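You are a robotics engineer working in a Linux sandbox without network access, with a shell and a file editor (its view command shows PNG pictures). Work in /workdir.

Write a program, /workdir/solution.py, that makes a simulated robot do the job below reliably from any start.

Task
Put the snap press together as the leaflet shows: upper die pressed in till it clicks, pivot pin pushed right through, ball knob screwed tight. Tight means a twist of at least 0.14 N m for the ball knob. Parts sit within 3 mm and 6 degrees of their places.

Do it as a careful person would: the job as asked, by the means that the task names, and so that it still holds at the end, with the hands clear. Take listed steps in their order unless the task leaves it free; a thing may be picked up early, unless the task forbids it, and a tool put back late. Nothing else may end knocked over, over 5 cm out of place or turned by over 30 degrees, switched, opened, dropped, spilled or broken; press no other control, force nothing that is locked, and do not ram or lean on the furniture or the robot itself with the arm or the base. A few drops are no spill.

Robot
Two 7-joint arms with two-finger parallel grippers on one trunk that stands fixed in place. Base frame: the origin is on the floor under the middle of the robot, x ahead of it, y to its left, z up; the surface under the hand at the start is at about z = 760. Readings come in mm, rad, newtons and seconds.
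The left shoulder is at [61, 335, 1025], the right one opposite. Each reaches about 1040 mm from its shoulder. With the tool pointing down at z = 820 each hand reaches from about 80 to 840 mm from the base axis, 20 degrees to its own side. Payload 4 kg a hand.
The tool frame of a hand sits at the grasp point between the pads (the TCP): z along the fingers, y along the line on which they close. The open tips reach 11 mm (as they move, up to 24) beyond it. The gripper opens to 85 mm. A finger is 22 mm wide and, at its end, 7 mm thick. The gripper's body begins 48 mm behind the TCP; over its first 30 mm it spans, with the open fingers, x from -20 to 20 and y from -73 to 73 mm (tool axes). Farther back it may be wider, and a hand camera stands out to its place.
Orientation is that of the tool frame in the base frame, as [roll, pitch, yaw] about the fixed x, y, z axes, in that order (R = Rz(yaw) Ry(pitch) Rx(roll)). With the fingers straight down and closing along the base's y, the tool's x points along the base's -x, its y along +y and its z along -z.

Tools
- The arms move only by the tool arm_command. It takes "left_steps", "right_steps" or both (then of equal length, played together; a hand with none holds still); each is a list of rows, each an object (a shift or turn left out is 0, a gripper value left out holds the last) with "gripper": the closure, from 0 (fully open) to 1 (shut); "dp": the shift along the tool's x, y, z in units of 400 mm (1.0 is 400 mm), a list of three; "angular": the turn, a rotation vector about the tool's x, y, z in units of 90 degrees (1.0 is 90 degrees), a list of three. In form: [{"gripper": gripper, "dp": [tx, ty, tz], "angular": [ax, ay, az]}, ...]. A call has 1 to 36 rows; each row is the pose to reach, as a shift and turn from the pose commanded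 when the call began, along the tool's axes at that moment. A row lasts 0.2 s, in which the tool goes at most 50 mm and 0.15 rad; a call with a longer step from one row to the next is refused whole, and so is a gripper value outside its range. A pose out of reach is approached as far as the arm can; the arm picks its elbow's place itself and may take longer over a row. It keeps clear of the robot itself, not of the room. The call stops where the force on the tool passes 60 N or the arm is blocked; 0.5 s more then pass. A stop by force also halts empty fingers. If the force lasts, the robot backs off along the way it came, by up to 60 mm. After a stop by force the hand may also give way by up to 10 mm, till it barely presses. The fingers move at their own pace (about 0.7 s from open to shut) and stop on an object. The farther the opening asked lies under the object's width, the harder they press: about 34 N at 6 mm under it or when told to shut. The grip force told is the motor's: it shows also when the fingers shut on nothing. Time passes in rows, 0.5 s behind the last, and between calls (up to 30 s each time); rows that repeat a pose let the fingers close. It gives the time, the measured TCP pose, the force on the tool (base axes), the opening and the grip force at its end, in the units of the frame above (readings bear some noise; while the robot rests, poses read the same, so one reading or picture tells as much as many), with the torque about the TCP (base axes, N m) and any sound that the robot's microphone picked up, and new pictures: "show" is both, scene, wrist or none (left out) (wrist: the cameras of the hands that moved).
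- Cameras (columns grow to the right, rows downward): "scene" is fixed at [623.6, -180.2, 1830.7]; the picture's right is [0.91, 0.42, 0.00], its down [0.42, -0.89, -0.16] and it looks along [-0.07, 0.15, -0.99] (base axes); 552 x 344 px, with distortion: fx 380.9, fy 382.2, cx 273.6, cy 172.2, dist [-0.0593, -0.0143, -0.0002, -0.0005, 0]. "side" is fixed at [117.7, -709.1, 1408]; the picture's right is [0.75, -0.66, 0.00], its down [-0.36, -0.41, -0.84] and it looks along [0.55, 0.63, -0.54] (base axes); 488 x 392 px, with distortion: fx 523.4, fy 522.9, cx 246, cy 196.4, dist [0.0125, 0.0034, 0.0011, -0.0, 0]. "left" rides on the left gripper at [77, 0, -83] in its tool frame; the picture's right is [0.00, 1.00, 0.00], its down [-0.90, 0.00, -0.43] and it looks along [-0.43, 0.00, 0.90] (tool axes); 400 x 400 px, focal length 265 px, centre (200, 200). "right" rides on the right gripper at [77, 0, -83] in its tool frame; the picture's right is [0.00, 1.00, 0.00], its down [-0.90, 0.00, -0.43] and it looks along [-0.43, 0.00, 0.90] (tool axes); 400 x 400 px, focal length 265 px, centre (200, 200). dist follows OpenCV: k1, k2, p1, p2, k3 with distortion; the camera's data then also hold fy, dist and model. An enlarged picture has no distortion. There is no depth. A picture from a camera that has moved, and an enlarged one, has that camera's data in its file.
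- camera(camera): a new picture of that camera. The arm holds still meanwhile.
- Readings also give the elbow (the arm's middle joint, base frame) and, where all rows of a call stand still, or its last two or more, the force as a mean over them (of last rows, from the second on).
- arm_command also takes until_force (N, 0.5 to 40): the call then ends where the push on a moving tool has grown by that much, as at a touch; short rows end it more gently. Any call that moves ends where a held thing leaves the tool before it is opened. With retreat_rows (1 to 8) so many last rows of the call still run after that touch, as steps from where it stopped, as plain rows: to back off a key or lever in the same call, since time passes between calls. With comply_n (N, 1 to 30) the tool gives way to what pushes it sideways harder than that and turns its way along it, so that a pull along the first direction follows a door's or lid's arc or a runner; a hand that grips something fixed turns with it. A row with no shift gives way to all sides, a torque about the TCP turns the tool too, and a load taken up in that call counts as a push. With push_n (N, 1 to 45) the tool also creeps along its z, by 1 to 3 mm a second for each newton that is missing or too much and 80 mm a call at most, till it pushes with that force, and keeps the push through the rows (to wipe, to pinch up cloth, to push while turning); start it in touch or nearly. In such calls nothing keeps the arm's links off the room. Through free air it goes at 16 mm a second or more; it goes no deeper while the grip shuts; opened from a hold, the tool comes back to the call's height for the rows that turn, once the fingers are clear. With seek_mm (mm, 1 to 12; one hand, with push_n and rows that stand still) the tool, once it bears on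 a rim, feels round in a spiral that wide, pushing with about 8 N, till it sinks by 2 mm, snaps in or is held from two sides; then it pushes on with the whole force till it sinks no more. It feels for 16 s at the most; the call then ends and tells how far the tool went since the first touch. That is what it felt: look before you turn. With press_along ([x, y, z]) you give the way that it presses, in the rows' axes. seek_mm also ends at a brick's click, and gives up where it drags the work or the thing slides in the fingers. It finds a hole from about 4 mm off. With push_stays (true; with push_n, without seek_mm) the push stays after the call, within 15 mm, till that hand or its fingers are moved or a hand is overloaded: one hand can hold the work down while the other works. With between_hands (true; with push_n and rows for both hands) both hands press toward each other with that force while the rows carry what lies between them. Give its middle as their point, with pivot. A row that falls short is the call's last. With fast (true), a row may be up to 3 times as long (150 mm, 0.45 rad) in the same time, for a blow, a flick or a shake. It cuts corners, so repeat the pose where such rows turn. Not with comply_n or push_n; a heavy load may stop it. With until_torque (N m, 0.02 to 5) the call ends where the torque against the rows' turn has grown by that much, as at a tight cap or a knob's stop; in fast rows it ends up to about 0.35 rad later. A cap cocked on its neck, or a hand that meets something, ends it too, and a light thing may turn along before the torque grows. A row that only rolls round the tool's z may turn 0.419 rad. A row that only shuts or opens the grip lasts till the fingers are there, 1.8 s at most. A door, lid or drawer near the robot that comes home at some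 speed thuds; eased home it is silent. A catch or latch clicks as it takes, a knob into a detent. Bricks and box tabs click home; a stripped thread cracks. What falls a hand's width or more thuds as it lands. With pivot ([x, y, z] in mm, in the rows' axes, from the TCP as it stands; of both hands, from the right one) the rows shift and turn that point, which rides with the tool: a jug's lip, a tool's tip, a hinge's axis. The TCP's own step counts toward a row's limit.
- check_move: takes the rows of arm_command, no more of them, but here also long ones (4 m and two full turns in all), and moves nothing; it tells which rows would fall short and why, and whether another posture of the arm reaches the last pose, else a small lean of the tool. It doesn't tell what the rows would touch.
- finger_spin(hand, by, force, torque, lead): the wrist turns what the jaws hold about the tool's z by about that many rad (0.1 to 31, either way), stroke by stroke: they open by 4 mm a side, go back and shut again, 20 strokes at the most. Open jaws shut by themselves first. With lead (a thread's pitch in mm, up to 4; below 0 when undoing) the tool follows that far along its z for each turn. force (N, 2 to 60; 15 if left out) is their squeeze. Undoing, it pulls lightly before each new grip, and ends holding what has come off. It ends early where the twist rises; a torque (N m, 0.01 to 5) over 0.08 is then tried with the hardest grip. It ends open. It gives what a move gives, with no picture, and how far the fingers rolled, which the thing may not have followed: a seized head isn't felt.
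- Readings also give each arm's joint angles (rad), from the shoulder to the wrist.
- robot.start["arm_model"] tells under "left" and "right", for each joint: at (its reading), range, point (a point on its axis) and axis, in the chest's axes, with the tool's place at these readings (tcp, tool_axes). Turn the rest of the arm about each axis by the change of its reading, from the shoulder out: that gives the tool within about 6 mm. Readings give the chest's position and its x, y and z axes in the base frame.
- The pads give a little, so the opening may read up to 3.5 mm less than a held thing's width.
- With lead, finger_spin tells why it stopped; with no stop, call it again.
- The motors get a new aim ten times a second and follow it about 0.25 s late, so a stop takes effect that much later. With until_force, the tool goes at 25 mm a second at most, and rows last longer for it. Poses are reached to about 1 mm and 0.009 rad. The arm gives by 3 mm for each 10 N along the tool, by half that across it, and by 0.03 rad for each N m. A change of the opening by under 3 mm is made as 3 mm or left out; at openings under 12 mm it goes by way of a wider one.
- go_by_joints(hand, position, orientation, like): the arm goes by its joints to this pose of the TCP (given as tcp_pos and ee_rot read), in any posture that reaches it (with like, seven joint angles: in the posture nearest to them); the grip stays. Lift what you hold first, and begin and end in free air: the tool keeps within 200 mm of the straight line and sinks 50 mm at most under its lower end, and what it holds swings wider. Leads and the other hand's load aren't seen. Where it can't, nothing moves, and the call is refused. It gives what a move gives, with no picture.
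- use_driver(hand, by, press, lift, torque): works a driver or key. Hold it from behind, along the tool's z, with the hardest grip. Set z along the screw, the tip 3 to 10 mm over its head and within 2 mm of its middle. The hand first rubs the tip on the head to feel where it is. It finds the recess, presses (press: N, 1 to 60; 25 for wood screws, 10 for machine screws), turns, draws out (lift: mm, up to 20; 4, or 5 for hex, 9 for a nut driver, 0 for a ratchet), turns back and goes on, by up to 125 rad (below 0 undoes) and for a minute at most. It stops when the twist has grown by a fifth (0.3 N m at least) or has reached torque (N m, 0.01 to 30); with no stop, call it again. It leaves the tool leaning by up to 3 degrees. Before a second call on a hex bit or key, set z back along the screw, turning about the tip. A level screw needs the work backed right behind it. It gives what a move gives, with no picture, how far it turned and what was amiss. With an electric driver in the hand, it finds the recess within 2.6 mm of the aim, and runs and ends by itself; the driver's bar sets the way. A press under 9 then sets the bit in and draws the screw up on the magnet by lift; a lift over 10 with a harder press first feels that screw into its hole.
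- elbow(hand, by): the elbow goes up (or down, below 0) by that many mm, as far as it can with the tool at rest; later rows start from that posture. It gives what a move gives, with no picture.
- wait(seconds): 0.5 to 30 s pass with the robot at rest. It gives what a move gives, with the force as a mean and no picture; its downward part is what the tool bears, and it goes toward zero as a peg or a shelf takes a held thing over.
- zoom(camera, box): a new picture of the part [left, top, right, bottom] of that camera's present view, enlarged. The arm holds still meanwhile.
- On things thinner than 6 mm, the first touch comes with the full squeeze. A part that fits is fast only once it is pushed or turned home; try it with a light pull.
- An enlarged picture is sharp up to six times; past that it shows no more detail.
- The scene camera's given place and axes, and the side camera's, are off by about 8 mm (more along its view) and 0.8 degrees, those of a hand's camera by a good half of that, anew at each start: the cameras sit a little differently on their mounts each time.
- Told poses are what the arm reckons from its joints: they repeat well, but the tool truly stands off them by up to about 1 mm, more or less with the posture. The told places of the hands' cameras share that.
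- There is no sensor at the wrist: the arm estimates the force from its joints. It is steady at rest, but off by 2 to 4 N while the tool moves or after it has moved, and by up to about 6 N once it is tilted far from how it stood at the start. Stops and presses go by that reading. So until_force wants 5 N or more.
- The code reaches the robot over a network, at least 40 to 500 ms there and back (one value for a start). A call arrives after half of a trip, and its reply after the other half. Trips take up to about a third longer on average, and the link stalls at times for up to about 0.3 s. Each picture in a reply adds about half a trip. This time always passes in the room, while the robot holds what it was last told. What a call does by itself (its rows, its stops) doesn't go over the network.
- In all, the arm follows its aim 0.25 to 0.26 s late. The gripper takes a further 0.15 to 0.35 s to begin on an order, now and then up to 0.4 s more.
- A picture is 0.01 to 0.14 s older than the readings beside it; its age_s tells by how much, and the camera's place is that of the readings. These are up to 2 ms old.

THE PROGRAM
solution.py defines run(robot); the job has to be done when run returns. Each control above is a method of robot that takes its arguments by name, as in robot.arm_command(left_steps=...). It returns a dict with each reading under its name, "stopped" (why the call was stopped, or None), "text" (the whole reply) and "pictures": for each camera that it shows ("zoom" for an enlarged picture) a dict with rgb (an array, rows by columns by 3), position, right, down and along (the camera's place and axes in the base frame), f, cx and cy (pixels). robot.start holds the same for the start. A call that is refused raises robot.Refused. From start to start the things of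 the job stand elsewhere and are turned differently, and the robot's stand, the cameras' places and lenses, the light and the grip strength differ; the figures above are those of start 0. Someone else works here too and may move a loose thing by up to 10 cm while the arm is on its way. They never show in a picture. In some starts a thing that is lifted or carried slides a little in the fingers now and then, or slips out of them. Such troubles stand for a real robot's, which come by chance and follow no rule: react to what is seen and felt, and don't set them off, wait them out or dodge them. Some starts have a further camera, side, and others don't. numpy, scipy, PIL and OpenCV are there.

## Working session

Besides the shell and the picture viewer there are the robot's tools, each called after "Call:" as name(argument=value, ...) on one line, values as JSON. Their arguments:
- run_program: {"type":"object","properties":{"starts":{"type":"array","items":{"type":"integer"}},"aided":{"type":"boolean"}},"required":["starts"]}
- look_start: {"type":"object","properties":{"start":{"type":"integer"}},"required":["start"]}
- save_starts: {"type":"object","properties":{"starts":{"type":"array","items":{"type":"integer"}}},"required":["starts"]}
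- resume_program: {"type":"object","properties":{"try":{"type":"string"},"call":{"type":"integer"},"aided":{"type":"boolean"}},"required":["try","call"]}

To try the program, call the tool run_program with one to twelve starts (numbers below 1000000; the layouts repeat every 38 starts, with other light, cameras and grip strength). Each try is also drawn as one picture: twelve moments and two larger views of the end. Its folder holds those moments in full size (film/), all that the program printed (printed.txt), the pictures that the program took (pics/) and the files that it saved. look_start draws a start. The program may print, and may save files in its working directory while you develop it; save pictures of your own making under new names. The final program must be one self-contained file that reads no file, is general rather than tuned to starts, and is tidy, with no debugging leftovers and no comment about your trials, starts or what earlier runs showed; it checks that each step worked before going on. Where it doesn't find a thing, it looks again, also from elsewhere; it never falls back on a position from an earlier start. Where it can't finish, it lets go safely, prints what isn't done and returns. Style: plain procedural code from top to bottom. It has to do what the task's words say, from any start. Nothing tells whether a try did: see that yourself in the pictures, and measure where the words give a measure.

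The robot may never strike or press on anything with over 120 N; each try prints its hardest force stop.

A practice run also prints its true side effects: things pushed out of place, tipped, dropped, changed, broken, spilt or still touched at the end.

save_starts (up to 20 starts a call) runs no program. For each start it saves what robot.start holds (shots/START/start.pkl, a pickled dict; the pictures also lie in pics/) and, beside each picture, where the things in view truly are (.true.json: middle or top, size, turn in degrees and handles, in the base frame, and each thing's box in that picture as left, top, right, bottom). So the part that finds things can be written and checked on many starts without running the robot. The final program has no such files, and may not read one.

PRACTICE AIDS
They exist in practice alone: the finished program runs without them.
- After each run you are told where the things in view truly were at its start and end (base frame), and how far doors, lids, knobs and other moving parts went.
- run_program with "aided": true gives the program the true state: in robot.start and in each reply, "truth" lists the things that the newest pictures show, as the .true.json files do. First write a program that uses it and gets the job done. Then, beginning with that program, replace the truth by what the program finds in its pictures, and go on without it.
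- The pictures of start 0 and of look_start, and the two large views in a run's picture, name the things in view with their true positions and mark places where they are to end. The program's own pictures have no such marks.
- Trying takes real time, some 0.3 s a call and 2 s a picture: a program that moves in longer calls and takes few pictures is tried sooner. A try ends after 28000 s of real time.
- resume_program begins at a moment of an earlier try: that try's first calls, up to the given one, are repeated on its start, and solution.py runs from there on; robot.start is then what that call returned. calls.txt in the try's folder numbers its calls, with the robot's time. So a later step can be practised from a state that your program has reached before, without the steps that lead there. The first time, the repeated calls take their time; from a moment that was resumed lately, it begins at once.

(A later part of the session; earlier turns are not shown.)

```bash
cd /workdir/dev; cat p1_shapes.py p2_arm.py
```

```text
"""Put the snap press together as its leaflet shows.

Poses are 4 x 4 matrices, lengths are in mm. Every thing is a few convex solids; the same
solids serve to find it in the pictures and to keep the arms clear of it.
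"""
import itertools

import cv2
import numpy as np
from scipy.sparse.csgraph import dijkstra
from scipy.spatial import ConvexHull
from scipy.spatial.distance import cdist
from scipy.spatial.transform import Rotation

TABLE = 760.0
HANDS = ("left", "right")
OTHER = {"left": "right", "right": "left"}
SIDE = {"left": 1, "right": -1}

link = {}      # the robot and its newest readings
arms = {}      # hand -> its kinematic model
eyes = {}      # camera -> correction of its told pose
things = {}    # name -> pose of each thing that stands on the table
fitted = {}    # name -> pose, in the frame's axes, of each part that is in the press
held = {}      # hand -> (name, pose in the tool's axes, width between the pads)
chance = np.random.default_rng(0)


class Setback(Exception):
    """A step went amiss and has to be taken up again."""


# ---------------------------------------------------------------- poses

inv = np.linalg.inv
norm = np.linalg.norm


def shift(x=0.0, y=0.0, z=0.0):
    pose = np.eye(4)
    pose[:3, 3] = x, y, z
    return pose


def spin(vector):
    pose = np.eye(4)
    pose[:3, :3] = Rotation.from_rotvec(vector).as_matrix()
    return pose


def turn(axis, degrees):
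    return spin(np.eye(3)["xyz".index(axis)] * np.radians(degrees))


def unit(vector):
    return vector / norm(vector, axis=-1, keepdims=True)


def placed(pose, points):
    """The points, carried by a pose or by each of a stack of poses."""
    return np.asarray(points, float) @ pose[..., :3, :3].swapaxes(-1, -2) + pose[..., None, :3, 3]


def rotation_of(pose):
    return Rotation.from_matrix(pose[..., :3, :3]).as_rotvec()


def heading(pose):
    return np.degrees(np.arctan2(pose[1, 0], pose[0, 0]))


def degrees_between(a, b):
    return np.degrees(np.arccos(np.clip(np.sum(a * b, -1), -1, 1)))


def raised(pose, height):
    return shift(z=height) @ pose


LEVEL, FLAT, DOWN = np.eye(4), turn("y", 90), turn("y", 180)


# ---------------------------------------------------------------- shapes

DIAGONALS = unit(np.array([d for d in itertools.product((-1.0, 0, 1), repeat=3) if any(d)]))
UP = (0, 0, 1)


def circle(radius, z, count=36):
    angle = np.arange(count) * 2 * np.pi / count
    return np.c_[radius * np.cos(angle), radius * np.sin(angle), np.full(count, float(z))]


def lathe(*profile, count=36):
    return np.vstack([circle(radius, z, count) for radius, z in profile])


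def grid(xs, ys, zs):
    return np.array(list(itertools.product(*map(np.atleast_1d, (xs, ys, zs)))), float)


def oblong(x0, x1, y0, y1, z):
    return np.array([(x0, y0, z), (x1, y0, z), (x1, y1, z), (x0, y1, z)], float)


def slab(core, radius, z0, z1, fillet):
    """A polygon grown by radius and drawn out along z, with rounded rims."""
    profile = [(radius - fillet * (1 - np.cos(a)), z) for a in np.radians([0, 30, 60, 90])
               for z in (z0 + fillet * (1 - np.sin(a)), z1 - fillet * (1 - np.sin(a)))]
    core = np.c_[np.array(core, float)[:, :2], np.zeros(len(core))]
    return (core[:, None] + lathe(*profile, count=24)).reshape(-1, 3)


def on_edge(points):
    """A shape drawn in x and y, stood up into x and z."""
    return points[:, [0, 2, 1]]


def solid(points):
    hull = ConvexHull(points)
    points = points[hull.vertices]
    normals = unit(np.unique(np.r_[hull.equations[:, :3], DIAGONALS].round(2), axis=0))
    low, high = points.min(0), points.max(0)
    return {"points": points, "normals": normals, "reach": (points @ normals.T).max(0), "low": low, "high": high,
            "middle": np.r_[(low + high) / 2, 1], "radius": norm(points - (low + high) / 2, axis=1).max()}


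def shape(solids, lines=()):
    """Convex solids, and closed lines (with the way that they face) that show on them."""
    solids = [solid(points) for points in solids]
    return {"solids": solids, "lines": lines, "corners": np.vstack([grid(*zip(piece["low"], piece["high"])) for piece in solids])}


# The frame's origin is on the table under the ram; x points to the column, -y to the pin's head.
ANVIL, GUIDE_TOP, FORK_FLOOR, FORK_TOP, CHEEK = 39.5, 151.8, 197.0, 223.0, 16.0
PIVOT = np.array([85.3, 0, 208.2])
STUD = -185.0
COLUMN_CORES = ([(19, 116.8), (75, 109), (75, 155.9), (19, 148.8)],
                [(59.3, 160), (65.6, 194), (108.3, 194), (111.6, 123), (69, 94), (55, 113)],
                [(68.5, 110), (71.5, 19), (123.7, 19), (111, 127)], [(56, 19), (75, 43), (90, 19)])
CHEEK_CORE = oblong(68.7, 107.4, 200.6, 219.4, 0)
LEVER_SIDE = np.array([(17.2, 11, 0), (19.2, 10.2, 0), (20, 8.2, 0), (20, -7.7, 0), (19.2, -9.7, 0), (17.2, -10.5, 0),
                       (-105, -10.5, 0), (-178, 0.3, 0), (-178, 11, 0)])
BALL = [(17.8 * np.cos(a), 19 + 17.8 * np.sin(a)) for a in np.radians(np.linspace(-30, 88, 11))]

SHAPES = {
    "frame": shape(
        [slab(oblong(-52.5, 112.8, -27.6, 27.6, 0), 22.3, 1.6, 19.2, 3.4),
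         lathe((21.8, 19.2), (17.9, ANVIL)),
         slab(oblong(-12.6, 12.6, -12.6, 12.6, 0), 8.3, 112.2, GUIDE_TOP, 1.5),
         lathe((20.75, GUIDE_TOP), (20.75, 155), (20.25, 155.5)),
         *[on_edge(slab(core, 3, -15.8, 15.8, 3)) for core in COLUMN_CORES],
         on_edge(slab(CHEEK_CORE, 3.6, 7, CHEEK, 0.5)),
         on_edge(slab(CHEEK_CORE, 3.6, -CHEEK, -7, 0.5)),
         grid((106, 111.2), (-7, 7), (FORK_FLOOR, 210.7))],
        [(circle(4.7, ANVIL), UP), (circle(17.6, ANVIL), UP), (circle(17.9, 155.5), UP),
         (oblong(-8.4, 8.4, -8.4, 8.4, GUIDE_TOP), UP),
         (on_edge(circle(4.4, CHEEK)) + PIVOT, (0, 1, 0)), (on_edge(circle(4.4, -CHEEK)) + PIVOT, (0, -1, 0))]),
    "lower die": shape([lathe((11.5, 14.3), (11.9, 14.7), (11.9, 30.6), (11.5, 31)), lathe((4, 0), (4.7, 0.8), (4.7, 14.3))],
                       [(circle(11.5, 31), UP)]),
    "spring": shape([lathe((14.3, 0), (15.6, 1.3), (15.6, 30.7), (14.3, 32))]),
    "ram": shape([lathe((15, 80), (16.5, 81.5), (16.5, 90.2), (13.7, 93)),
                  np.r_[grid((-7.9, 7.9), (-7.9, 7.9), (2.5, 80)), oblong(-6, 6, -6, 6, 0)]],
                 [(circle(14.6, 93), UP)] + [(grid(7.9 * x, 7.9 * y, (2.5, 80)), (0.4 * x, 0.4 * y, 0)) for x in (-1, 1) for y in (-1, 1)]),
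    "upper die": shape([lathe((10.3, 0), (11, 0.7), (11, 14.8), (10.5, 15.3)), lathe((4, 15.3), (4, 23), (2.8, 24.5))],
                       [(circle(10.6, 15.3), UP)]),
    "lever": shape(
        [on_edge(np.r_[LEVER_SIDE + (0, 0, 5.7), LEVER_SIDE - (0, 0, 5.7)]),
         lathe((7.2, 0.5), (8.6, 2), (8.6, 10), (7.6, 11)) + (STUD, 0, 0),
         lathe((3.85, 11), (3.85, 22), (3.1, 23)) + (STUD, 0, 0)],
        [(oblong(-105, -16.4, -5.6, 5.6, 11), UP), (oblong(-16.4, 18.1, -5.6, 5.6, 11), UP),
         (grid((-178, -105), -5.6, 11), UP), (grid((-178, -105), 5.6, 11), UP),
         (on_edge(circle(4.5, 5.7)), (0, 1, 0)), (on_edge(circle(4.5, -5.7)), (0, -1, 0))]),
    "pin": shape([lathe((8.3, 0), (8.95, 0.7), (8.95, 10.9), (7.85, 12)), lathe((2.7, -38), (3.85, -35.3), (3.85, 0))]),
    "knob": shape([lathe((10.5, 0), *BALL)], [(circle(10.5, 0), (0, 0, -1))]),
    "rack": shape([slab(oblong(-64, 64, -22, 22, 0), 6, 0, 26, 0.5)], [(oblong(-69.5, 69.5, -27.5, 27.5, 26), UP)]),
    "rest": shape([grid((-75, 75), (-35, 35), (0, 8))] + [grid((x - 5.75, x + 5.75), (y - 3.75, y + 3.75), (8, 16)) for x in (-55, 55) for y in (-11, 11)],
                  [(oblong(-75, 75, -35, 35, 8), UP)]),
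    "cradle": shape([grid((-20, 20), (-20, 20), (0, 19))]),
    "leaflet": shape([np.r_[grid((-210, 210), -96, (0, 4)), grid((-210, 210), (54, 58), 265)], grid((-210, 210), (-90, 96), (0, 4))]),
}

SEATS = {
    "lower die": shift(z=25),
    "spring": shift(z=GUIDE_TOP),
    "ram": shift(z=FORK_FLOOR - 93),
    "upper die": shift(z=FORK_FLOOR - 93 - 15.3),
    "lever": shift(*PIVOT),
    "pin": shift(*PIVOT) @ shift(y=-CHEEK) @ turn("x", 90),
    "knob": shift(*PIVOT) @ shift(STUD, 0, 11),
}


def corners(name, pose):
    return placed(pose, SHAPES[name]["corners"])


def middle_of(name, pose):
    points = corners(name, LEVEL)
    return placed(pose, [(points.min(0) + points.max(0)) / 2])[0]


def lowest(name, pose):
    return min(placed(pose, piece["points"])[:, 2].min() for piece in SHAPES[name]["solids"])


def scene(without=()):
    """All that stands on the table, as name -> pose."""
    poses = dict(things)
    poses.update({name: things["frame"] @ pose for name, pose in fitted.items()})
    return {name: pose for name, pose in poses.items() if name not in without}


# ---------------------------------------------------------------- the robot's body

CAMERA = shift(77, 0, -83) @ turn("y", -25.45) @ turn("z", 90)
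SWIVELS = np.radians([-40, -20, 0, 15, 30, 45, 60, 72, 84])


def tip(width):
    """How far the fingertips reach beyond the TCP at this opening."""
    return np.sqrt(57 ** 2 - (width / 2 - 5.5) ** 2) - 33


def hand_balls(width):
    """The gripper as balls (x, y, z, radius) in the tool's axes."""
    y, z = width / 2, tip(width)
    knuckle, elbow = np.array([0, y + 23, z - 50]), np.array([0, 56 + width / 11, -66 - width / 4])
    finger = [(grid((-7.5, -2.5, 2.5, 7.5), y + 3.5, z - np.arange(3.5, 36, 5)), 3.5),
              (grid(0, y + 6.7, z - np.arange(11, 40, 6)), 7),
              (grid((-7, 7), y + np.array([7, 15, 23]), z - 46), 7.5),
              (np.linspace(knuckle, elbow, 4)[1:], 14)]
    finger += [(np.linspace((x, y + 7, z - 62), (x, 14, -76), 3), 8) for x in (-11.5, 11.5)]
    body = [(grid(0, (-22, 0, 22), (-69, -88)), 22), (circle(27, -112, 8), 14),
            (grid(0, 0, np.arange(-130, -260, -30)), 42), (grid(-42, (-5, 5), (-95, -112)), 17),
            (grid(82, (-4, 4), -99), 23), (grid(55, 0, -115), 12), (grid(60, (-30, 0, 30), -150), 25)]
    parts = finger + [(points * (1, -1, 1), radius) for points, radius in finger] + body
    return np.vstack([np.c_[points, np.full(len(points), radius)] for points, radius in parts])


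def part_balls(name, pose):
    """A part as small balls along the edges of its solids' boxes."""
    balls = []
    for piece in SHAPES[name]["solids"]:
        low, high = piece["low"], piece["high"]
        radius = min(high - low) / 2
        axes = [np.linspace(a + radius, b - radius, 1 + int((b - a - 1.5 * radius) // radius)) for a, b in zip(low, high)]
        centres = placed(pose, grid(*axes))
        balls.append(np.c_[centres, np.full(len(centres), radius * 1.2)])
    return np.vstack(balls)


def load_arm(model, chest):
    arm = {"at": np.array(model["at"]), "range": np.array(model["range"]), "axis": unit(np.array(model["axis"])),
           "point": np.array(model["point"]) + chest, "tool": shift(*(np.array(model["tcp"]) + chest))}
    arm["tool"][:3, :3] = Rotation.from_matrix(np.array(model["tool_axes"]).T).as_matrix()
    tool, points, axes = (value[0] for value in forward(arm, np.zeros(7)))
    arm.update(shoulder=points[1], lengths=np.diff(np.r_[points[[1, 3, 5], 2], tool[2, 3]]),
               signs=axes.sum(1).round(), upright=tool[:3, :3])
    return arm


def forward(arm, angles):
    """Tool poses, and points and axes of the joints, for a stack of postures."""
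    angles = np.atleast_2d(angles)
    pose = np.tile(np.eye(4), (len(angles), 1, 1))
    points, axes = [], []
    for point, axis, change in zip(arm["point"], arm["axis"], (angles - arm["at"]).T):
        points.append(pose[:, :3, :3] @ point + pose[:, :3, 3])
        axes.append(pose[:, :3, :3] @ axis)
        pose[:, :3, :3] = pose[:, :3, :3] @ Rotation.from_rotvec(change[:, None] * axis).as_matrix()
        pose[:, :3, 3] = points[-1] - pose[:, :3, :3] @ point
    return pose @ arm["tool"], np.stack(points, 1), np.stack(axes, 1)


def exact_postures(hand, poses, angles):
    """The postures next to the given ones that put the tool at the poses."""
    arm = arms[hand]
    for _ in range(12):
        tools, points, axes = forward(arm, angles)
        errors = np.c_[(poses[..., :3, 3] - tools[:, :3, 3]) / 300, rotation_of(poses @ inv(tools))]
        rates = np.concatenate([np.cross(axes, tools[:, None, :3, 3] - points) / 300, axes], 2)
        steps = (rates @ np.linalg.solve(rates.swapaxes(1, 2) @ rates + 1e-3 * np.eye(6), errors[..., None]))[..., 0]
        angles = np.clip(angles + steps / np.maximum(1, 2 * abs(steps).max(1, keepdims=True)), *(arm["range"] + (0.04, -0.04)).T)
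    return angles


def ball_joint(rotation):
    """Both ways to make a rotation from turns about z, y and z."""
    first = np.arctan2(rotation[..., 1, 2], rotation[..., 0, 2])
    second = np.arccos(np.clip(rotation[..., 2, 2], -1, 1))
    third = np.arctan2(rotation[..., 2, 1], -rotation[..., 2, 0])
    other = [first - np.copysign(np.pi, first), -second, third - np.copysign(np.pi, third)]
    return np.stack([first, second, third], -1), np.stack(other, -1)


def all_postures(hand, poses):
    """For each pose: angles [..., swivel, branch, 7], elbows, wrist, and whether it is in reach."""
    arm = arms[hand]
    upper, fore, last = arm["lengths"]
    wrist = (poses[..., :3, 3] - last * poses[..., :3, 2])[..., None, :]
    span = norm(wrist - arm["shoulder"], axis=-1, keepdims=True)
    along = (wrist - arm["shoulder"]) / span
    sideways = unit(np.cross(UP, along))
    out = np.cos(SWIVELS)[:, None] * np.cross(along, sideways) + SIDE[hand] * np.sin(SWIVELS)[:, None] * sideways
    cosine = np.clip((upper ** 2 + span ** 2 - fore ** 2) / (2 * upper * span), -0.9999, 0.9999)
    u = cosine * along + np.sqrt(1 - cosine ** 2) * out
    elbow = arm["shoulder"] + upper * u
    v = unit(wrist - elbow)
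    hinge = np.cross(out, along)
    shoulders = ball_joint(np.stack([np.cross(hinge, u), hinge, u], -1))
    wrists = ball_joint(np.stack([np.cross(hinge, v), hinge, v], -2) @ (poses[..., None, :3, :3] @ arm["upright"].T))
    bend = np.radians(degrees_between(u, v))[..., None]
    angles = np.stack([np.concatenate([s, bend, w], -1) for s in shoulders for w in wrists], -2)
    return angles * arm["signs"], elbow, wrist, span[..., 0, 0] < upper + fore - 6


def arm_balls(hand, elbow, wrist):
    """Upper arm and forearm as balls, with some room to spare."""
    shoulder = arms[hand]["shoulder"]
    centres = [shoulder + (elbow - shoulder) * t for t in (0.4, 0.55, 0.7, 0.85)]
    centres += [elbow + (wrist - elbow) * t for t in (0, 0.2, 0.4, 0.6, 0.8, 1)]
    return np.stack(centres, -2), np.array([62.0] * 5 + [56.0] * 5)


def tool_balls(hand):
    """The gripper as it is now, with what it holds."""
    balls = hand_balls(opening(hand))
    return np.r_[balls, part_balls(*held[hand][:2])] if hand in held else balls


def body_balls(hand, angles, balls):
    tools, points, _ = forward(arms[hand], angles)
    centres, radii = arm_balls(hand, points[:, 3], points[:, 5])
    return np.concatenate([centres, placed(tools, balls[:, :3])], 1), np.r_[radii, balls[:, 3]]


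def room_gap(centres, radii, obstacles, far=40.0):
    """The least gap between each set of balls and the table or the obstacles."""
    points = centres.reshape(-1, 3)
    radii = np.broadcast_to(radii, centres.shape[:-1]).ravel()
    gaps = np.minimum(points[:, 2] - TABLE - radii, far)
    for name, pose in obstacles.items():
        box = corners(name, pose)
        near = np.flatnonzero(points[:, 2] - radii - far < box[:, 2].max())
        near = near[np.maximum(box.min(0) - points[near], points[near] - box.max(0)).max(1) < radii[near] + far]
        local = placed(inv(pose), points[near])
        for piece in SHAPES[name]["solids"] if len(near) else ():
            close = np.maximum(piece["low"] - local, local - piece["high"]).max(1) - radii[near] < gaps[near]
            index = near[close]
            depth = (local[close] @ piece["normals"].T - piece["reach"]).max(1)
            gaps[index] = np.minimum(gaps[index], depth - radii[index])
    return gaps.reshape(centres.shape[:-1]).min(-1)


def ball_gap(centres, radii, others, far=40.0):
    """The least gap between each set of balls and some other balls (x, y, z, radius)."""
    points = centres.reshape(-1, 3)
    radii = np.broadcast_to(radii, centres.shape[:-1]).ravel()
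    gaps = np.full(len(points), far)
    for group in (others[others[:, 3] < 12], others[others[:, 3] >= 12]):
        if len(group):
            low, high = (group[:, :3] - group[:, 3:]).min(0), (group[:, :3] + group[:, 3:]).max(0)
            near = np.flatnonzero(np.maximum(low - points, points - high).max(1) < radii + far)
            gaps[near] = np.minimum(gaps[near], (cdist(points[near], group[:, :3]) - group[:, 3]).min(1) - radii[near])
    return gaps.reshape(centres.shape[:-1]).min(-1)


def robot_balls(hand, other_angles=None):
    """What this hand's arm must keep clear of: the trunk's post, both arms' feet and the other arm."""
    feet = [np.c_[grid(*arms[side]["shoulder"][:2], np.arange(780, 1050, 60)), np.full(5, 58)] for side in HANDS]
    post = np.c_[grid(0, 0, np.arange(780, 1700, 50)), np.full(19, 55)]
    other = OTHER[hand]
    centres, radii = body_balls(other, posture(other) if other_angles is None else other_angles, tool_balls(other))
    return np.vstack(feet + [post, np.c_[centres[0], radii]])


def wrist_share(poses, elbow, wrist):
    """The largest share of an upright load's moment that a motor of the wrist has to bear."""
    tool_z, forearm = poses[..., None, :3, 2], unit(wrist - elbow)
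    axes = np.stack([forearm, unit(np.cross(forearm, tool_z))])
    return abs((axes * np.cross(tool_z, UP)).sum(-1)).max(0)


def best_postures(hand, paths, obstacles, others, heavy=False):
    """For each path of tool poses, its easiest first posture and that one's strain (inf if there is none)."""
    angles, elbow, wrist, in_reach = all_postures(hand, paths)
    low, high = arms[hand]["range"].T
    margin = np.minimum(angles - low, high - angles).min(-1)
    centres, radii = arm_balls(hand, elbow, wrist)
    gap = np.minimum(room_gap(centres, radii, obstacles), ball_gap(centres, radii, others))[..., None]
    strain = (np.maximum(0, 0.5 - margin) * 4 + np.maximum(0, 0.6 - abs(angles[..., 5])) * 4
              + np.maximum(0, 0.75 - angles[..., 3]) * 4 + np.maximum(0, 30 - gap) / 30
              + 0.3 * abs(SWIVELS - 0.3)[:, None] + 0.3 * (angles[..., 1] < 0))
    strain += heavy * 100 * np.maximum(0, wrist_share(paths, elbow, wrist) - 0.5)[..., None]
    strain[(margin < 0.12) | (gap < 0) | ~in_reach[..., None, None]] = np.inf
    jumps = abs(np.diff(angles, axis=1)).max(-1).max(1, initial=0)
    strain = np.where(jumps < 1.2, strain.max(1) + 0.5 * jumps, np.inf).reshape(len(paths), -1)
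    first = angles[:, 0].reshape(len(paths), -1, 7)
    pick = (strain + 0.06 * abs(first - posture(hand)).sum(-1)).argmin(1)
    rows = np.arange(len(paths))
    return first[rows, pick], strain[rows, pick]


# ---------------------------------------------------------------- readings and moves

def call(control, **arguments):
    """Use a control of the robot; note its readings and sounds, and whether a hand has lost its part."""
    reply = getattr(link["robot"], control)(**arguments)
    link.update({key: value for key, value in reply.items() if key.startswith(HANDS)})
    link["heard"] += "".join(line for line in reply["text"].splitlines() if line.startswith("heard"))
    for hand, (name, carried, width) in list(held.items()):
        if opening(hand) < max(width - 5, 3):
            del held[hand]
            things[name] = shift(*middle_of(name, tool(hand) @ carried)[:2]) @ laid(name, LEVEL)
            raise Setback(f"the {name} slipped out of the fingers")
    return reply


def tool(hand):
    pose = shift(*link[hand + "_tcp_pos"])
    pose[:3, :3] = Rotation.from_euler("xyz", link[hand + "_ee_rot"]).as_matrix()
    return pose


def posture(hand):
    return np.array(link[hand + "_joint angles"])


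def opening(hand):
    return link[hand + "_opening"]


def force(hand):
    return np.array(link[hand + "_ft_force"])


def torque(hand):
    return np.array(link[hand + "_wrist_torque"])


def row(change):
    return {"dp": list(change[:3, 3] / 400), "angular": list(rotation_of(change) * 2 / np.pi)}


def jaws(width):
    return {"gripper": float(np.clip(1 - width / 85, 0, 1))}


def follow(hand, changes, **options):
    """Move the tool through poses given in its own axes, one in each row."""
    return call("arm_command", **{hand + "_steps": [row(change) for change in changes]}, **options)


def glide(hand, goal, step, **options):
    """Move the tool straight to the goal, by about step mm a row."""
    change = inv(tool(hand)) @ goal
    way, angle = change[:3, 3], rotation_of(change)
    count = int(np.clip(np.ceil(max(norm(way) / step, norm(angle) / min(0.09, step / 100))), 1, 36))
    return follow(hand, [shift(*way * t) @ spin(angle * t) for t in np.arange(1, count + 1) / count], **options)


def short_of(hand, goal):
    return norm(tool(hand)[:3, 3] - goal[:3, 3])


def settle(hand, goal, within=2.0):
    """Move straight to the goal through free air, and correct till the tool is there."""
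    for _ in range(5):
        if glide(hand, goal, 10)["stopped"]:
            raise Setback(f"the {hand} arm was stopped on its way")
        if short_of(hand, goal) < within and norm(rotation_of(inv(goal) @ tool(hand))) < within / 50:
            return
    if short_of(hand, goal) > within + 3:
        raise Setback(f"the {hand} arm fell short")


def ease(hand, goal, step, limit=8):
    """Move straight to the goal till something resists; gives how far short of it the tool is."""
    for _ in range(4):
        before = short_of(hand, goal)
        if not glide(hand, goal, step, until_force=limit)["stopped"] or not 1.5 < short_of(hand, goal) < before - 3:
            break
    return short_of(hand, goal)


def set_jaws(hand, width):
    call("arm_command", **{hand + "_steps": [jaws(width)] * 2})
    return opening(hand)


def fall_risk(hand, angles, goal):
    """How badly the held part would fare if it fell from these postures: from high up, askew, or near the table's edge."""
    name, carried, _ = held[hand]
    poses = forward(arms[hand], np.vstack([angles, goal]))[0] @ carried
    height = placed(poses, corners(name, LEVEL))[..., 2].min(1) - TABLE
    borders = ConvexHull(link["places"]).equations
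    outside = np.maximum(0, (poses[:, :2, 3] @ borders[:, :2].T + borders[:, 2]).max(1))
    return (height / 40 + outside / 25 + degrees_between(poses[:, 2, :3], poses[-1, 2, :3]) / 50)[:-1]


def low_postures(hand, start, goal, count=70):
    """Postures between start and goal that have the held part just over the table, as upright as it is at the goal."""
    carried, balls = held[hand][1], tool_balls(hand)
    shares = chance.uniform(-0.15, 1.15, (count, 1)).clip(0, 1)
    angles = start + shares * (goal - start)
    first, last = forward(arms[hand], [start, goal])[0] @ carried
    parts = forward(arms[hand], angles)[0] @ carried
    ups = parts[:, :3, :3] @ last[2, :3]
    righting = unit(np.cross(ups, UP) + 1e-9) * np.radians(degrees_between(ups, np.array(UP)))[:, None]
    parts[:, :3, :3] = Rotation.from_rotvec(righting).as_matrix() @ parts[:, :3, :3]
    parts[:, :3, 3] = first[:3, 3] + shares * (last - first)[:3, 3] + chance.normal(0, 55, (count, 3))
    tools = parts @ inv(carried)
    tools[:, 2, 3] += TABLE + 28 + chance.exponential(25, count) - (placed(tools, balls[:, :3])[..., 2] - balls[:, 3]).min(1)
    return exact_postures(hand, tools, angles)


def find_way(hand, start, goal, obstacles):
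    """Postures from start to goal between which the arm can swing freely, or None. A part is carried low."""
    balls, others = tool_balls(hand), robot_balls(hand)

    def gaps(angles):
        centres, radii = body_balls(hand, angles, balls)
        return np.minimum(room_gap(centres, radii, obstacles), ball_gap(centres, radii, others))

    ends = np.array([start, goal])
    end_gaps = gaps(ends)

    def free(angles):
        away = abs(angles[:, None] - ends).max(-1)
        return gaps(angles) >= np.minimum(24, (end_gaps - 2 + 40 * away).min(1))

    retreats = [raised(pose, up) @ shift(z=-back) for pose in forward(arms[hand], ends)[0]
                for up, back in ((25, 0), (70, 0), (0, 70), (160, 30), (280, 0))]
    nodes = np.vstack([exact_postures(hand, np.array(retreats), np.repeat(ends, 5, 0)),
                       start + chance.random((70, 1)) * (goal - start) + chance.normal(0, 0.45, (70, 7)),
                       low_postures(hand, start, goal) if hand in held else ends[:0]])
    nodes = np.clip(nodes, *(arms[hand]["range"] + (0.1, -0.1)).T)
    nodes = np.r_[ends, nodes[free(nodes)]]
    weights = (1.5, 1.5, 1, 1, 0.6, 0.6, 0.3)
    lengths = cdist(nodes * weights, nodes * weights) + 0.1
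    if hand in held:
        risks = fall_risk(hand, ((nodes + nodes[:, None]) / 2).reshape(-1, 7), goal).reshape(lengths.shape)
        lengths *= 1 + np.maximum(0, (4 * risks + risks.diagonal() + risks.diagonal()[:, None]) / 6)
    cleared = set()
    for _ in range(1500):
        before = dijkstra(lengths, indices=1, return_predecessors=True)[1]
        if before[0] < 0:
            break
        way = [0]
        while way[-1] != 1:
            way.append(before[way[-1]])
        for a, b in zip(way, way[1:]):
            if (a, b) not in cleared:
                line = np.linspace(nodes[a], nodes[b], 3 + int(norm((nodes[a] - nodes[b]) * weights) / 0.04))
                if not (free(line[2::5]).all() and free(line).all()):
                    lengths[a, b] = lengths[b, a] = 0
                    break
                cleared.add((a, b))
        else:
            return nodes[way]
    return None


def short_swings(hand, start, goal):
    """Ends of swings so short that the tool's way in each is nearly straight, and slow if it holds a part."""
    middle = (start + goal) / 2
    a, b, c = forward(arms[hand], [start, middle, goal])[0][:, :3, 3]
    if norm(b - (a + c) / 2) < 18 and abs(goal - start).max() < 1.6 and (hand not in held or norm(c - a) < 70):
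        return [goal]
    return short_swings(hand, start, middle) + short_swings(hand, middle, goal)


def travel(hand, pose, angles):
    """Bring the tool to a pose in free air, in the given posture, round all that is in the way."""
    goal = exact_postures(hand, pose, angles)[0]
    for _ in range(4):
        way = find_way(hand, posture(hand), goal, scene())
        if way is None:
            continue
        stops = [stop for a, b in zip(way, way[1:]) for stop in short_swings(hand, a, b)]
        poses = list(forward(arms[hand], stops)[0][:-1]) + [pose]
        try:
            for stop, there in zip(stops, poses):
                reply = call("go_by_joints", hand=hand, position=list(there[:3, 3]), like=list(stop),
                             orientation=list(Rotation.from_matrix(there[:3, :3]).as_euler("xyz")))
                if reply["stopped"]:
                    break
            else:
                return True
        except link["robot"].Refused:
            continue
    return False


def rate_paths(hand, paths, bodies, obstacles, least, others, heavy=False):
    """Cost (inf if it can't be done) and first posture for each path of tool poses; bodies has the tool's balls at each pose.

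    After setbacks the costs are blurred, so that a plan that failed isn't all that is tried.
    """
    cost, angles = np.full(len(paths), np.inf), np.zeros((len(paths), 7))
    good = np.flatnonzero(all_postures(hand, paths)[3].all(1))
    gap = np.full(len(paths), np.inf)
    for k, balls in enumerate(bodies):
        centres = placed(paths[good, k], balls[:, :3])
        gap[good] = np.minimum(gap[good], room_gap(centres, balls[:, 3], obstacles, least + 6))
        gap[good] = np.minimum(gap[good], ball_gap(centres, balls[:, 3], others, least + 6))
        good = good[gap[good] > least]
    if len(good):
        angles[good], strain = best_postures(hand, paths[good], obstacles, others, heavy)
        cost[good] = strain + np.maximum(0, least + 5 - gap[good]) / 3 + chance.exponential(link["doubt"], len(good))
    return cost, angles


def go_to_best(hand, poses, extra):
    """Travel to the easiest of these poses and open the jaws, if empty, out of the camera's way; gives whether it got to one."""
    balls = tool_balls(hand) if hand in held else hand_balls(85)
    cost, angles = rate_paths(hand, poses[:, None], [balls], scene(), 18, robot_balls(hand))
    cost = cost + extra + 0.1 * abs(angles - posture(hand)).sum(1)
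    there = any(travel(hand, poses[best], angles[best]) for best in np.argsort(cost)[:3] if np.isfinite(cost[best]))
    if there and hand not in held and opening(hand) < 80:
        set_jaws(hand, 85)
    return there


def wake(robot):
    link.update(robot.start, robot=robot, heard="", doubt=0)
    for hand in HANDS:
        arms[hand] = load_arm(robot.start["arm_model"][hand], np.array(robot.start["chest position"]))
    eyes.update({camera: np.eye(4) for camera in robot.start["pictures"]})
```

```bash
cd /workdir/dev; cat p4_plan.py p3c_find.py
```

```text
# ---------------------------------------------------------------- grips and plans

SPARE = 8.5                # how much wider than a part the jaws are opened
BACK = shift(z=-55)        # from a grip to where the hand comes from and goes to
HANDOVER = 6.0             # cost of passing a part to the other hand
RELAY = 16.0               # cost of laying a part down and taking it anew


def slanted(slope, low, width):
    """The tool pose that has the z axis between its pads, with their lowest corner at low."""
    rise = 11 * np.cos(np.radians(slope)) + 6.5 * np.sin(np.radians(slope))
    return shift(z=low + rise) @ turn("y", 90 + slope) @ turn("z", 180) @ shift(z=6.5 - tip(width))


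def grips(width, zone, slopes, low, base=LEVEL, sides=(0,), cost=0.0):
    """Ways to hold a part where it has this width. Two hands can hold different zones at once."""
    return [{"pose": base @ turn("z", side) @ slanted(slope, low, width) @ turn("z", flip), "width": width, "zone": zone,
             "cost": cost + 0.2 * rank} for rank, slope in enumerate(slopes) for side in sides for flip in (0, 180)]


def pinches(width, zone, z, slopes, depth=4.5):
    """Makeshift grips for a part that lies awkwardly: the fingertips reach only depth past its axis, at z."""
    return [grip for slope in slopes for grip in grips(width, zone, (0,), -11, shift(z=z) @ turn("y", slope) @ shift(x=depth - 6.5), cost=6)]


def endways(low, high):
    """Makeshift grips on both ends, for a part that has rolled against something."""
    return grips(high - low, "ends", (0,), -11, shift(z=(low + high) / 2) @ turn("x", 90) @ shift(x=-1), cost=7)


GRIPS = {
    "lower die": grips(23.8, "body", (28, 36, 20, 44, 0, 60, 90), 16.5) + grips(9.4, "shank", (0,), -10, cost=1)
    + pinches(23.8, "body", 23, (-90, -55, -20, 15)) + endways(0, 31),
    "spring": grips(31.2, "top", (90, 70, 50, 30), 13) + grips(31.2, "top", (0,), 5, cost=1) + endways(0, 32),
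    "ram": grips(15.8, "shank", (30, 20, 10, 0), 45) + grips(33, "head", (90, 60, 30, 0), 80.5, sides=(0, 30, 60), cost=1)
    + pinches(15.8, "end", 18, (-90, -60, -30, 0, 30)),
    "upper die": grips(22, "body", (8, 15, 0), -9) + grips(8, "stem", (90, 80), 17)
    + pinches(22, "body", 7, range(-90, 91, 30)) + endways(0, 24.5),
    "lever": [grip for x, cost in ((-95, 0), (-46, 1)) for grip in
              grips(11.6, x, (90, 70, 50), -4, shift(x=x), (0, 180), cost)
              + [grip for roll in (90, -90) for grip in grips(21.5, x, (90, 70), -3.5, shift(x=x) @ turn("x", roll), (0, 180), 1)]],
    "pin": grips(17.9, "head", (0, 30, 60, 90), 1.5) + grips(7.7, "shaft", (0,), -40, cost=1)
    + pinches(17.9, "head", 6, range(-60, 61, 30)) + pinches(7.7, "shaft", -29, range(-90, 31, 30), 3.5) + endways(-38, 12),
    "knob": [grip for slope in (90, 75, 60, 45, 30) for grip in grips(35.6, slope, (slope,), 8.5, cost=(90 - slope) / 90)]
    + [grip for slope in range(-90, 91, 20) for grip in pinches(35.6, slope, 19, (slope,), 7)] + endways(0, 36.8),
}
TURNS = {name: np.array([turn("z", angle) for angle in range(0, 360, {"lever": 360, "ram": 90, "lower die": 4}.get(name, 15))]) for name in SEATS}

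# For each part: the way it goes in, in the frame's axes, and how far before its seat it is held
# to be measured, is just clear of the rim, is surely past the rim, and is let go.
WAYS = {"lower die": ((0, 0, -1), 20, 17, 10.5, 0), "spring": ((0, 0, -1), 10, 6.5, 0.5, 0), "ram": ((0, 0, -1), 86, 49, 41, 37),
        "upper die": ((0, 0, 1), 15, 11.5, 4.5, 1.5), "lever": ((0, 0, -1), 31, 28, 21.5, 0), "pin": ((0, 1, 0), 44, 40, 32, 0),
        "knob": ((0, 0, -1), 18, 14.5, 8.5, 7.5)}
LIFTS = {"lower die": 19, "ram": 25, "lever": 20, "knob": 18}
# How far from its place a part may be measured and still count as put in.
LIMITS = {"lower die": 3, "spring": 3.3, "ram": 5, "upper die": 4, "lever": 1.5, "pin": 20, "knob": 11}


def before_seat(name, distance):
    """The part's pose so far before its seat."""
    seat = fitted["lever"] @ inv(SEATS["lever"]) @ SEATS[name] if name == "knob" and "lever" in fitted else SEATS[name]
    return things["frame"] @ shift(*-np.multiply(WAYS[name][0], distance)) @ seat


def jaw_states(name, grip):
    """The tool's balls with open jaws, with shut ones, and with the part between them."""
    shut = hand_balls(grip["width"])
    return hand_balls(grip["width"] + SPARE), shut, np.r_[shut, part_balls(name, inv(grip["pose"]))]


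def present_grip(hand):
    return {"pose": inv(held[hand][1]), "width": held[hand][2], "cost": 0}


def rated(hand, grip, steps, obstacles, heavy=False):
    """The paths in steps, given as (poses, balls), as plans: (cost, poses, first posture)."""
    paths = np.stack([poses for poses, _ in steps], 1)
    others = robot_balls(hand, arms[OTHER[hand]]["parked"])
    costs, angles = rate_paths(hand, paths, [balls for _, balls in steps], obstacles, 0.5, others, heavy)
    return list(zip(costs + grip["cost"], paths, angles))


def easiest(plans):
    return min(plans, key=lambda plan: plan[0])


def plan_pick(hand, name, pose, grip):
    """In along the fingers to the grip (the third pose), up out of its holder, and on upward or backward."""
    wide, shut, loaded = jaw_states(name, grip)
    at = np.tile(pose @ TURNS[name] @ grip["pose"], (2, 1, 1))
    lifted, upward = raised(at, LIFTS.get(name, 12)), (np.arange(len(at)) < len(at) / 2)[:, None, None]
    steps = [(at @ BACK, wide), (at @ shift(z=-25), wide), (at, np.r_[wide, shut]), (lifted, shut)]
    steps += [(np.where(upward, raised(lifted, way), lifted @ shift(z=-way)), loaded) for way in (20, 40, 60)]
    return easiest(rated(hand, grip, steps, scene([name])))


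def plan_seat(hand, name, grip):
    """In along the fingers to where the part is measured (the third pose), on to its seat, and back along the fingers."""
    wide, shut, loaded = jaw_states(name, grip)
    _, wait, clear, _, end = WAYS[name]
    ready, entering, seated = (before_seat(name, distance) @ TURNS[name] @ grip["pose"] for distance in (wait, (clear + end) / 2, end))
    steps = [(ready @ BACK, loaded), (ready @ shift(z=-25), shut), (ready, shut), (entering, shut),
             (seated, np.r_[wide, shut]), (seated @ BACK, wide)]
    cost, path, angles = easiest(rated(hand, grip, steps, scene([name]), heavy=name == "upper die"))
    return (np.inf if name == "ram" and grip["width"] > 20 else cost), path, angles


def plan_strokes(hand, grip):
    """In along the fingers to the knob on its stud (the second pose), and a quarter turn round with it."""
    wide = jaw_states("knob", grip)[0]
    arc = [shift(*before_seat("knob", 3)[:3, 3]) @ TURNS["knob"] @ turn("z", -angle) @ grip["pose"] for angle in (0, 30, 60, 90)]
    return easiest(rated(hand, grip, [(poses, wide) for poses in (arc[0] @ BACK, *arc)], scene(["knob"])))


def plan_touch(hand, spots, others, heavy=False):
    """Down along a spot's z with shut fingertips till they are at the spot (the second pose)."""
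    tips = [shift(x=(11 * np.sin(np.radians(slope)) - 6.5 * np.cos(np.radians(slope))) * (slope < 90)) @ slanted(slope, 0, 0) @ turn("z", flip)
            for slope in (90, 70, 50, 35, 20) for flip in (0, 180)]
    tips = np.array([turn("z", side) @ pose for pose in tips for side in range(0, 360, 15)])
    paths = np.concatenate([np.stack([spot @ shift(z=40) @ tips, spot @ tips], 1) for spot in spots])
    costs, angles = rate_paths(hand, paths, [hand_balls(0)] * 2, scene(), 1.5, others, heavy)
    return easiest(zip(costs, paths, angles))


def free_spots(count):
    """Random points on the table, among the places where the things stood."""
    return chance.dirichlet(np.full(len(link["places"]), 0.4), count) @ link["places"]


def plan_rest(hand, onward=None):
    """Down to a free spot with the held part lying as it can rest (the second pose), and back along the fingers.

    Given the onward costs, the spot is one where the part is easily taken again.
    """
    name, carried, _ = held[hand]
    grip = present_grip(hand)
    wide, _, loaded = jaw_states(name, grip)
    tilts = [rest[0] @ twirl for rest in LOOKS[name][1] for twirl in TURNS[name][::max(1, len(TURNS[name]) // 12)]]
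    rests = np.array([laid(name, tilt, 0.5) @ grip["pose"] for tilt in tilts])
    drops = np.maximum(0, TABLE + 3 - (placed(rests, wide[:, :3])[..., 2] - wide[:, 3]).min(1))
    rests = [raised(rest, drop) for rest, drop in zip(rests, drops) if drop < drops.min() + 5]
    at = np.array([shift(*spot) @ turn("z", chance.uniform(0, 360)) @ rests[chance.integers(len(rests))] for spot in free_spots(2000)])
    lifted = {other: raised(pose, 100) for other, pose in scene().items()}
    gaps = room_gap(placed(raised(at, 100), loaded[:, :3]), loaded[:, 3], lifted)
    at = at[gaps >= min(25, np.quantile(gaps, 0.97))]
    plans = rated(hand, grip, [(raised(at, 50), loaded), (at, wide), (at @ BACK, wide)], scene())
    best = easiest(plans)
    if onward:
        plans = [(cost + min([plan[0] for plan in plan_fetch(name, path[1] @ carried, onward, np.inf)] + [99]), path, angles)
                 for cost, path, angles in [plan for plan in plans if plan[0] < best[0] + 2][:10]]
    return easiest(plans or [best])


def onward_costs(name):
    """For each hand and grip, what it costs to get the part from there into the press."""
    costs = {hand: np.array([plan_seat(hand, name, grip)[0] for grip in GRIPS[name]]) for hand in HANDS}
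    passing = np.array([[HANDOVER + a["cost"] if a["zone"] != b["zone"] else np.inf for b in GRIPS[name]] for a in GRIPS[name]])
    for hand in HANDS * 2:
        costs[hand] = np.minimum(costs[hand], (passing + costs[OTHER[hand]]).min(1))
    return costs


def plan_fetch(name, pose, onward, relay):
    """The ways to pick the part up, best first, as (cost, hand, grip, path, posture); relay is the cost by way of the table."""
    plans = []
    for hand in HANDS:
        for grip, rest in zip(GRIPS[name], np.minimum(onward[hand], relay)):
            if np.isfinite(rest):
                cost, path, angles = plan_pick(hand, name, pose, grip)
                plans.append((cost + rest, hand, grip, path, angles))
    return sorted((plan for plan in plans if np.isfinite(plan[0])), key=lambda plan: plan[0])


def plan_takes(name, giving, width, onward, budget):
    """Grips, as (cost, grip, pose), in which the other hand can take the part from this one."""
    def swept(pose, wide):
        return np.vstack([np.c_[placed(pose @ shift(z=-back), balls[:, :3]), balls[:, 3]]
                          for balls, back in ((hand_balls(wide), 0), (hand_balls(wide + SPARE), 0), (hand_balls(wide + SPARE), 20))])

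    giver, takes = swept(giving, width), []
    for grip, cost in zip(GRIPS[name], onward):
        if cost + HANDOVER < budget:
            poses, taker = TURNS[name] @ grip["pose"], swept(LEVEL, grip["width"])
            gaps = ball_gap(placed(poses, taker[:, :3]), taker[:, 3], giver, 8)
            takes += [(cost + (8 - gap) / 4, grip, pose) for gap, pose in zip(gaps, poses) if gap > 0.8]
    return sorted(takes, key=lambda take: take[0])


def plan_meeting(hand, onward, budget):
    """Where the hands can meet low over the table, if that leads on for less than the budget.

    Gives the giver's pose and posture, and the taker's grip, its pose in the part's axes and its posture; or None.
    """
    name, carried, width = held[hand]
    other, giving = OTHER[hand], inv(carried)
    takes = plan_takes(name, giving, width, onward[other], budget)
    if not takes:
        return None
    count = 5000
    parts = np.tile(LEVEL, (count, 1, 1))
    parts[:, :3, :3] = Rotation.from_quat(chance.normal(0, 1, (count, 4))).as_matrix()
    parts[:, :3, 3] = np.c_[free_spots(count), TABLE + 40 + 240 * chance.random(count) ** 2]
    parts = parts @ shift(*-middle_of(name, LEVEL))
    picks = (chance.random(count) ** 2 * len(takes)).astype(int)
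    gives, grabs = parts @ giving, parts @ np.array([takes[k][2] for k in picks])
    good = np.flatnonzero((gives[:, 2, 2] < 0.3) & (grabs[:, 2, 2] < 0.3))
    give_cost, give_angles = rate_paths(hand, np.stack([gives, gives @ BACK], 1)[good], [tool_balls(hand)] * 2, scene(), 18,
                                        robot_balls(hand, arms[other]["parked"]))
    grab_paths = np.stack([grabs @ BACK, grabs], 1)[good]
    cost = give_cost + rate_paths(other, grab_paths, [hand_balls(40)] * 2, scene(), 18, robot_balls(other, arms[hand]["parked"]))[0]
    cost += [takes[k][0] for k in picks[good]] + (parts[good, 2, 3] - TABLE) / 60
    for k in np.argsort(cost)[:30]:
        angles, strain = best_postures(other, grab_paths[k:k + 1], scene(), robot_balls(other, give_angles[k]))
        if np.isfinite(cost[k] + strain[0]):
            return gives[good[k]], give_angles[k], *takes[picks[good[k]]][1:], angles[0]
    return None


# ---------------------------------------------------------------- finding and measuring the parts

# How far a pose may be off, in mm along and degrees about its axes.
FIRM = np.array([1.5, 1.5, 0.3, 0.1, 0.1, 0.4])
GRIPPED = np.array([3, 0.8, 3, 2, 7, 2])
CLAMPED = np.array([3, 0.5, 3, 0.1, 7, 0.1])
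SEATED = np.array([1.5, 1.5, 2.5, 1.5, 1.5, 1.5])
FORKED = np.array([1.5, 1.2, 0.6, 0.5, 0.5, 1.2])
PINNED = np.array([0.4, 1.2, 0.2, 0.5, 0.06, 1.2])
CLOSE_UP = {"distances": (190, 260), "slopes": (12, 25, 40, 60)}


def spot(name, view, ruled_out=()):
    """The thing's likeliest pose in a wide view, and how well the view bears it out."""
    if "top" not in view:
        view["top"] = table_top(view)
    known = {other: pose for other, pose in scene([name]).items() if name != "frame" or other not in fitted}
    free = ~covered(view, rivals(name, known) + [(name, pose) for pose in ruled_out]) & (view["top"] | (name == "leaflet"))
    rough = candidates(name, view, np.array([650, -60]), 520, free)[0][1]
    return recognise(name, [view], middle_of(name, rough), 60 if name in ("leaflet", "frame") else 15, known)


def survey(view, names):
    """Place those of these things that the scene camera's view doesn't show where they were."""
    for name in names:
        before = support(name, scene(), view)[0] if name in things else 0
        if before < 0.6:
            pose, share = spot(name, view)
            if share > max(before, 0.55 * (name in SEATS)):
                things[name] = pose


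def novelties(view):
    """Points on the table where the scene camera shows something new that no known thing explains, the plainest first."""
    first, eye = link["first view"], eye_of(view)
    ratio = cv2.GaussianBlur(np.log((view["rgb"] + np.float32(12)) / (first["rgb"] + np.float32(12))), (0, 0), 1.2)
    broad = cv2.medianBlur((cv2.resize(ratio, None, fx=0.25, fy=0.25) * 100 + 128).clip(0, 255).astype(np.uint8), 21)
    ratio -= (cv2.resize(broad, ratio.shape[1::-1]) - np.float32(128)) / 100
    new = ramp(norm(ratio, axis=2), 0.2, 0.5) * ramp(sum(colours(view)[colour] for colour in ("grey", "red", "brass")), 0, 0.5)
    new *= ~covered(view, [(name, pose) for name, pose in scene().items() if name in SEATS])
    _, labels, _, middles = cv2.connectedComponentsWithStats((cv2.GaussianBlur(new, (0, 0), 4) > 0.2).astype(np.uint8))
    rays = np.c_[(middles[1:] + 0.5 - view["centre"]) / view["f"], np.ones(len(middles) - 1)] @ eye[:3, :3].T
    points = eye[:3, 3] + rays * (TABLE + 15 - eye[2, 3]) / rays[:, 2:]
    sizes = np.bincount(labels.ravel(), new.ravel())[1:] * ((eye[2, 3] - TABLE) / view["f"]) ** 2
    sizes *= ball_shade(eye[:3, 3], points, np.r_[view["robot"], first["robot"]]).min(1) > 25
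    sizes *= cdist(points, WORK_AREA).min(1) < 200
    return [points[k] for k in np.argsort(-sizes)[:3] if sizes[k] > 50]


def loose_parts():
    return [name for name in LOOKS if name in SEATS and name not in fitted and name not in [part[0] for part in held.values()]]


def look(points, margin, views=(), distances=(220, 290), slopes=(40, 55, 70, 85), hands=HANDS):
    """A view of the points from another side than the given views, by a hand that can get there, or None."""
    for hand in sorted(hands, key=lambda hand: (hand in held, norm(arms[hand]["shoulder"] - points.mean(0)))):
        if len(hands) > 1:
            park(OTHER[hand])
        if go_and_look(hand, points, distances, slopes, views):
            return shoot(hand, points, margin)
    return None


def sweep():
    """Views of the whole work area by the hands' cameras."""
    for y, x in itertools.product((0, -300, 300), (440, 720)):
        if view := look(grid((x - 20, x + 20), (y - 20, y + 20), TABLE), 190, (), (430, 500), (62, 75, 88)):
            yield view


def clear_overview():
    for hand in HANDS:
        park(hand)
    return overview()


def find_frame(whole):
    """Place the frame by the scene camera's view or, failing that, by the hands' cameras."""
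    for view in itertools.chain([whole], sweep()):
        pose, share = spot("frame", view)
        if share > 0.45:
            things["frame"] = pose
            return
    raise Setback("the frame was not found")


def calibrate_hand(hand):
    """Correct the told place of the hand's camera by views of the frame from afar and from near."""
    tried, sights = [], []
    for _ in range(6):
        if len(sights) < 3 and (view := look(corners("frame", things["frame"])[::5], 5, tried, (300, 380), (35, 50, 65, 80), [hand])):
            tried.append(view)
            sights += [view] * sight_frame(view)
    if not sights:
        raise Setback(f"the {hand} camera doesn't see the frame")
    things["frame"] = calibrate(sights)
    for _ in range(2):
        head = placed(things["frame"], grid((-20, 60), (-20, 20), (115, 165)))
        view = look(head, 50, sights[3:], (150, 190), (20, 35, 50, 65), [hand])
        if view and align(view, things, things["frame"], ASKEW / 2):
            sights.append(view)
    things["frame"] = calibrate(sights)
    park(hand)


def survey_all(view, names):
    survey(view, names + loose_parts())
    add_cradle()
    add_rack(view)
    survey(view, ["knob", "rest"])


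def get_bearings():
    """Find the frame and all round it, and use the frame to correct the cameras' told places."""
    whole = clear_overview()
    things.clear()
    survey_all(whole, ["leaflet", "frame"])
    if "frame" not in things or support("frame", things, whole)[0] < 0.45:
        find_frame(whole)
    for hand in HANDS:
        calibrate_hand(hand)
    if sight_frame(whole):
        eyes["scene"], whole["nudge"] = eyes["scene"] @ whole["nudge"], LEVEL
    for name in set(things) - {"frame"}:
        del things[name]
    survey_all(whole, ["leaflet"])
    link["first view"] = {key: whole[key] for key in ("rgb", "robot")}
    link["places"] = np.array([middle_of(name, things[name])[:2] for name in things if name != "leaflet"])


def update_neighbours(name, views):
    """Correct what stands round the part by these views of it."""
    balls = part_balls(name, things[name])
    for other in [other for other in things if other not in (name, "frame", "lever")]:
        if room_gap(balls[:, :3], balls[:, 3], {other: things[other]}, 70) < 70:
            known = scene([other])
            if other in SEATS:
                seen, share = recognise(other, views, middle_of(other, things[other]), 20, known, [things[other]])
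            else:
                seen = refined(other, things[other], views, known, STANDING / 2)
                share = borne_out(other, {**known, other: seen}, views)[0]
            if share > 0.7:
                things[other] = seen
    add_cradle()


def examine(name, guess):
    """Look for the part round a guessed pose from two sides, or three if it lies in an odd way; gives whether it is there."""
    views, pose, share = [], guess, 0
    things[name] = guess
    for finder, enough in ((recognise, 1), (recognise, 0.92 if name == "knob" else 0.8), (recognise_fallen, 0.75)):
        close = share > 0.6 and finder is recognise
        views += filter(None, [look(corners(name, pose if close else guess), 45 if close else 70, views)])
        if views:
            pose, share = finder(name, views, middle_of(name, guess), 40, scene([name]), [pose if share else guess])
        if share > enough:
            things[name] = pose
            update_neighbours(name, views)
            return True
    del things[name]
    return False


def leads(name):
    """Poses round which the part may be: where it was last seen, then what the scene camera shows, then the hands' cameras."""
    if name in things:
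        yield things[name]
    whole, ruled_out = clear_overview(), []
    survey(whole, [other for other in loose_parts() if other != name])
    for point in novelties(whole):
        pose, share = recognise(name, [whole], point, 60 if name == "lever" else 15, scene())
        yield pose if share > 0.7 else shift(*point[:2]) @ laid(name, LEVEL)
    for view in itertools.chain([whole] * 2, sweep()):
        pose, share = spot(name, view, ruled_out)
        if share:
            ruled_out.append(pose)
            yield pose


def locate(name):
    if not any(examine(name, guess) for guess in leads(name)):
        raise Setback(f"the {name} was not found")


def measure(name, expected, axes, spread, views):
    """The pose of a part near the press, found together with the frame's, or None if it isn't about there."""
    poses = {**scene(), name: expected}
    free = {"frame": (things["frame"], FIRM, things["frame"])}
    if name == "knob" and "lever" in fitted:
        seat = things["frame"] @ SEATS["lever"]
        free["lever"] = seat, PINNED, seat
    for base, (origin, play, _) in free.items():
        poses[base] = snap(base, poses, views, origin, 1.3 * play)
    for view in views:
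        share, length = support("frame", poses, view)
        if share < 0.65 and length > 80:
            align(view, poses, poses["frame"], ASKEW * (0.5, 0.5, 0.4, 0.3, 0.3, 0.4))
    poses = fit(views, poses, free, (1.5, 1))
    share, length = borne_out("frame", poses, views)
    if share < 0.42 and length > 200:
        raise Setback("the frame isn't where it was")
    for wider in (1, 2.5):
        poses[name] = expected
        for part in (1, 0.6, 0.3):
            poses[name] = snap(name, poses, views, axes, spread * wider * part)
        poses = fit(views, poses, {**free, name: (axes, spread * wider, expected)}, (1.5, 1, 0.7, 0.5))
        if borne_out(name, poses, views)[0] > 0.65 - wider / 20:
            things["frame"] = poses["frame"]
            if "lever" in free:
                fitted["lever"] = inv(poses["frame"]) @ poses["lever"]
            return poses[name]
    return None


def measure_held(hand, views):
    """Correct the held part's pose in the hand by these views; gives whether they show it."""
    name, carried, width = held[hand]
    pose = measure(name, tool(hand) @ carried, tool(hand) @ shift(z=tip(width) - 7), CLAMPED if name == "ram" else GRIPPED, views)
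    if pose is not None:
        held[hand] = name, inv(tool(hand)) @ pose, width
    return pose is not None


def as_told(view, pose):
    """A pose found with this view, as the arm that took the view reckons it."""
    return view["told"] @ eyes[view["camera"]] @ inv(eye_of(view)) @ pose


def last_look(hand, name):
    """The part's pose as this hand reckons it, seen just before the hand goes for it."""
    view = shoot(hand, corners(name, scene()[name]), 20)
    pose = refined(name, scene()[name], [view], scene([name]), FIRM * (1, 1, 1.5, 1, 1, 2))
    if support(name, {**scene(), name: pose}, view)[0] < 0.4:
        raise Setback(f"the {name} is no longer where it was")
    return as_told(view, pose)
```

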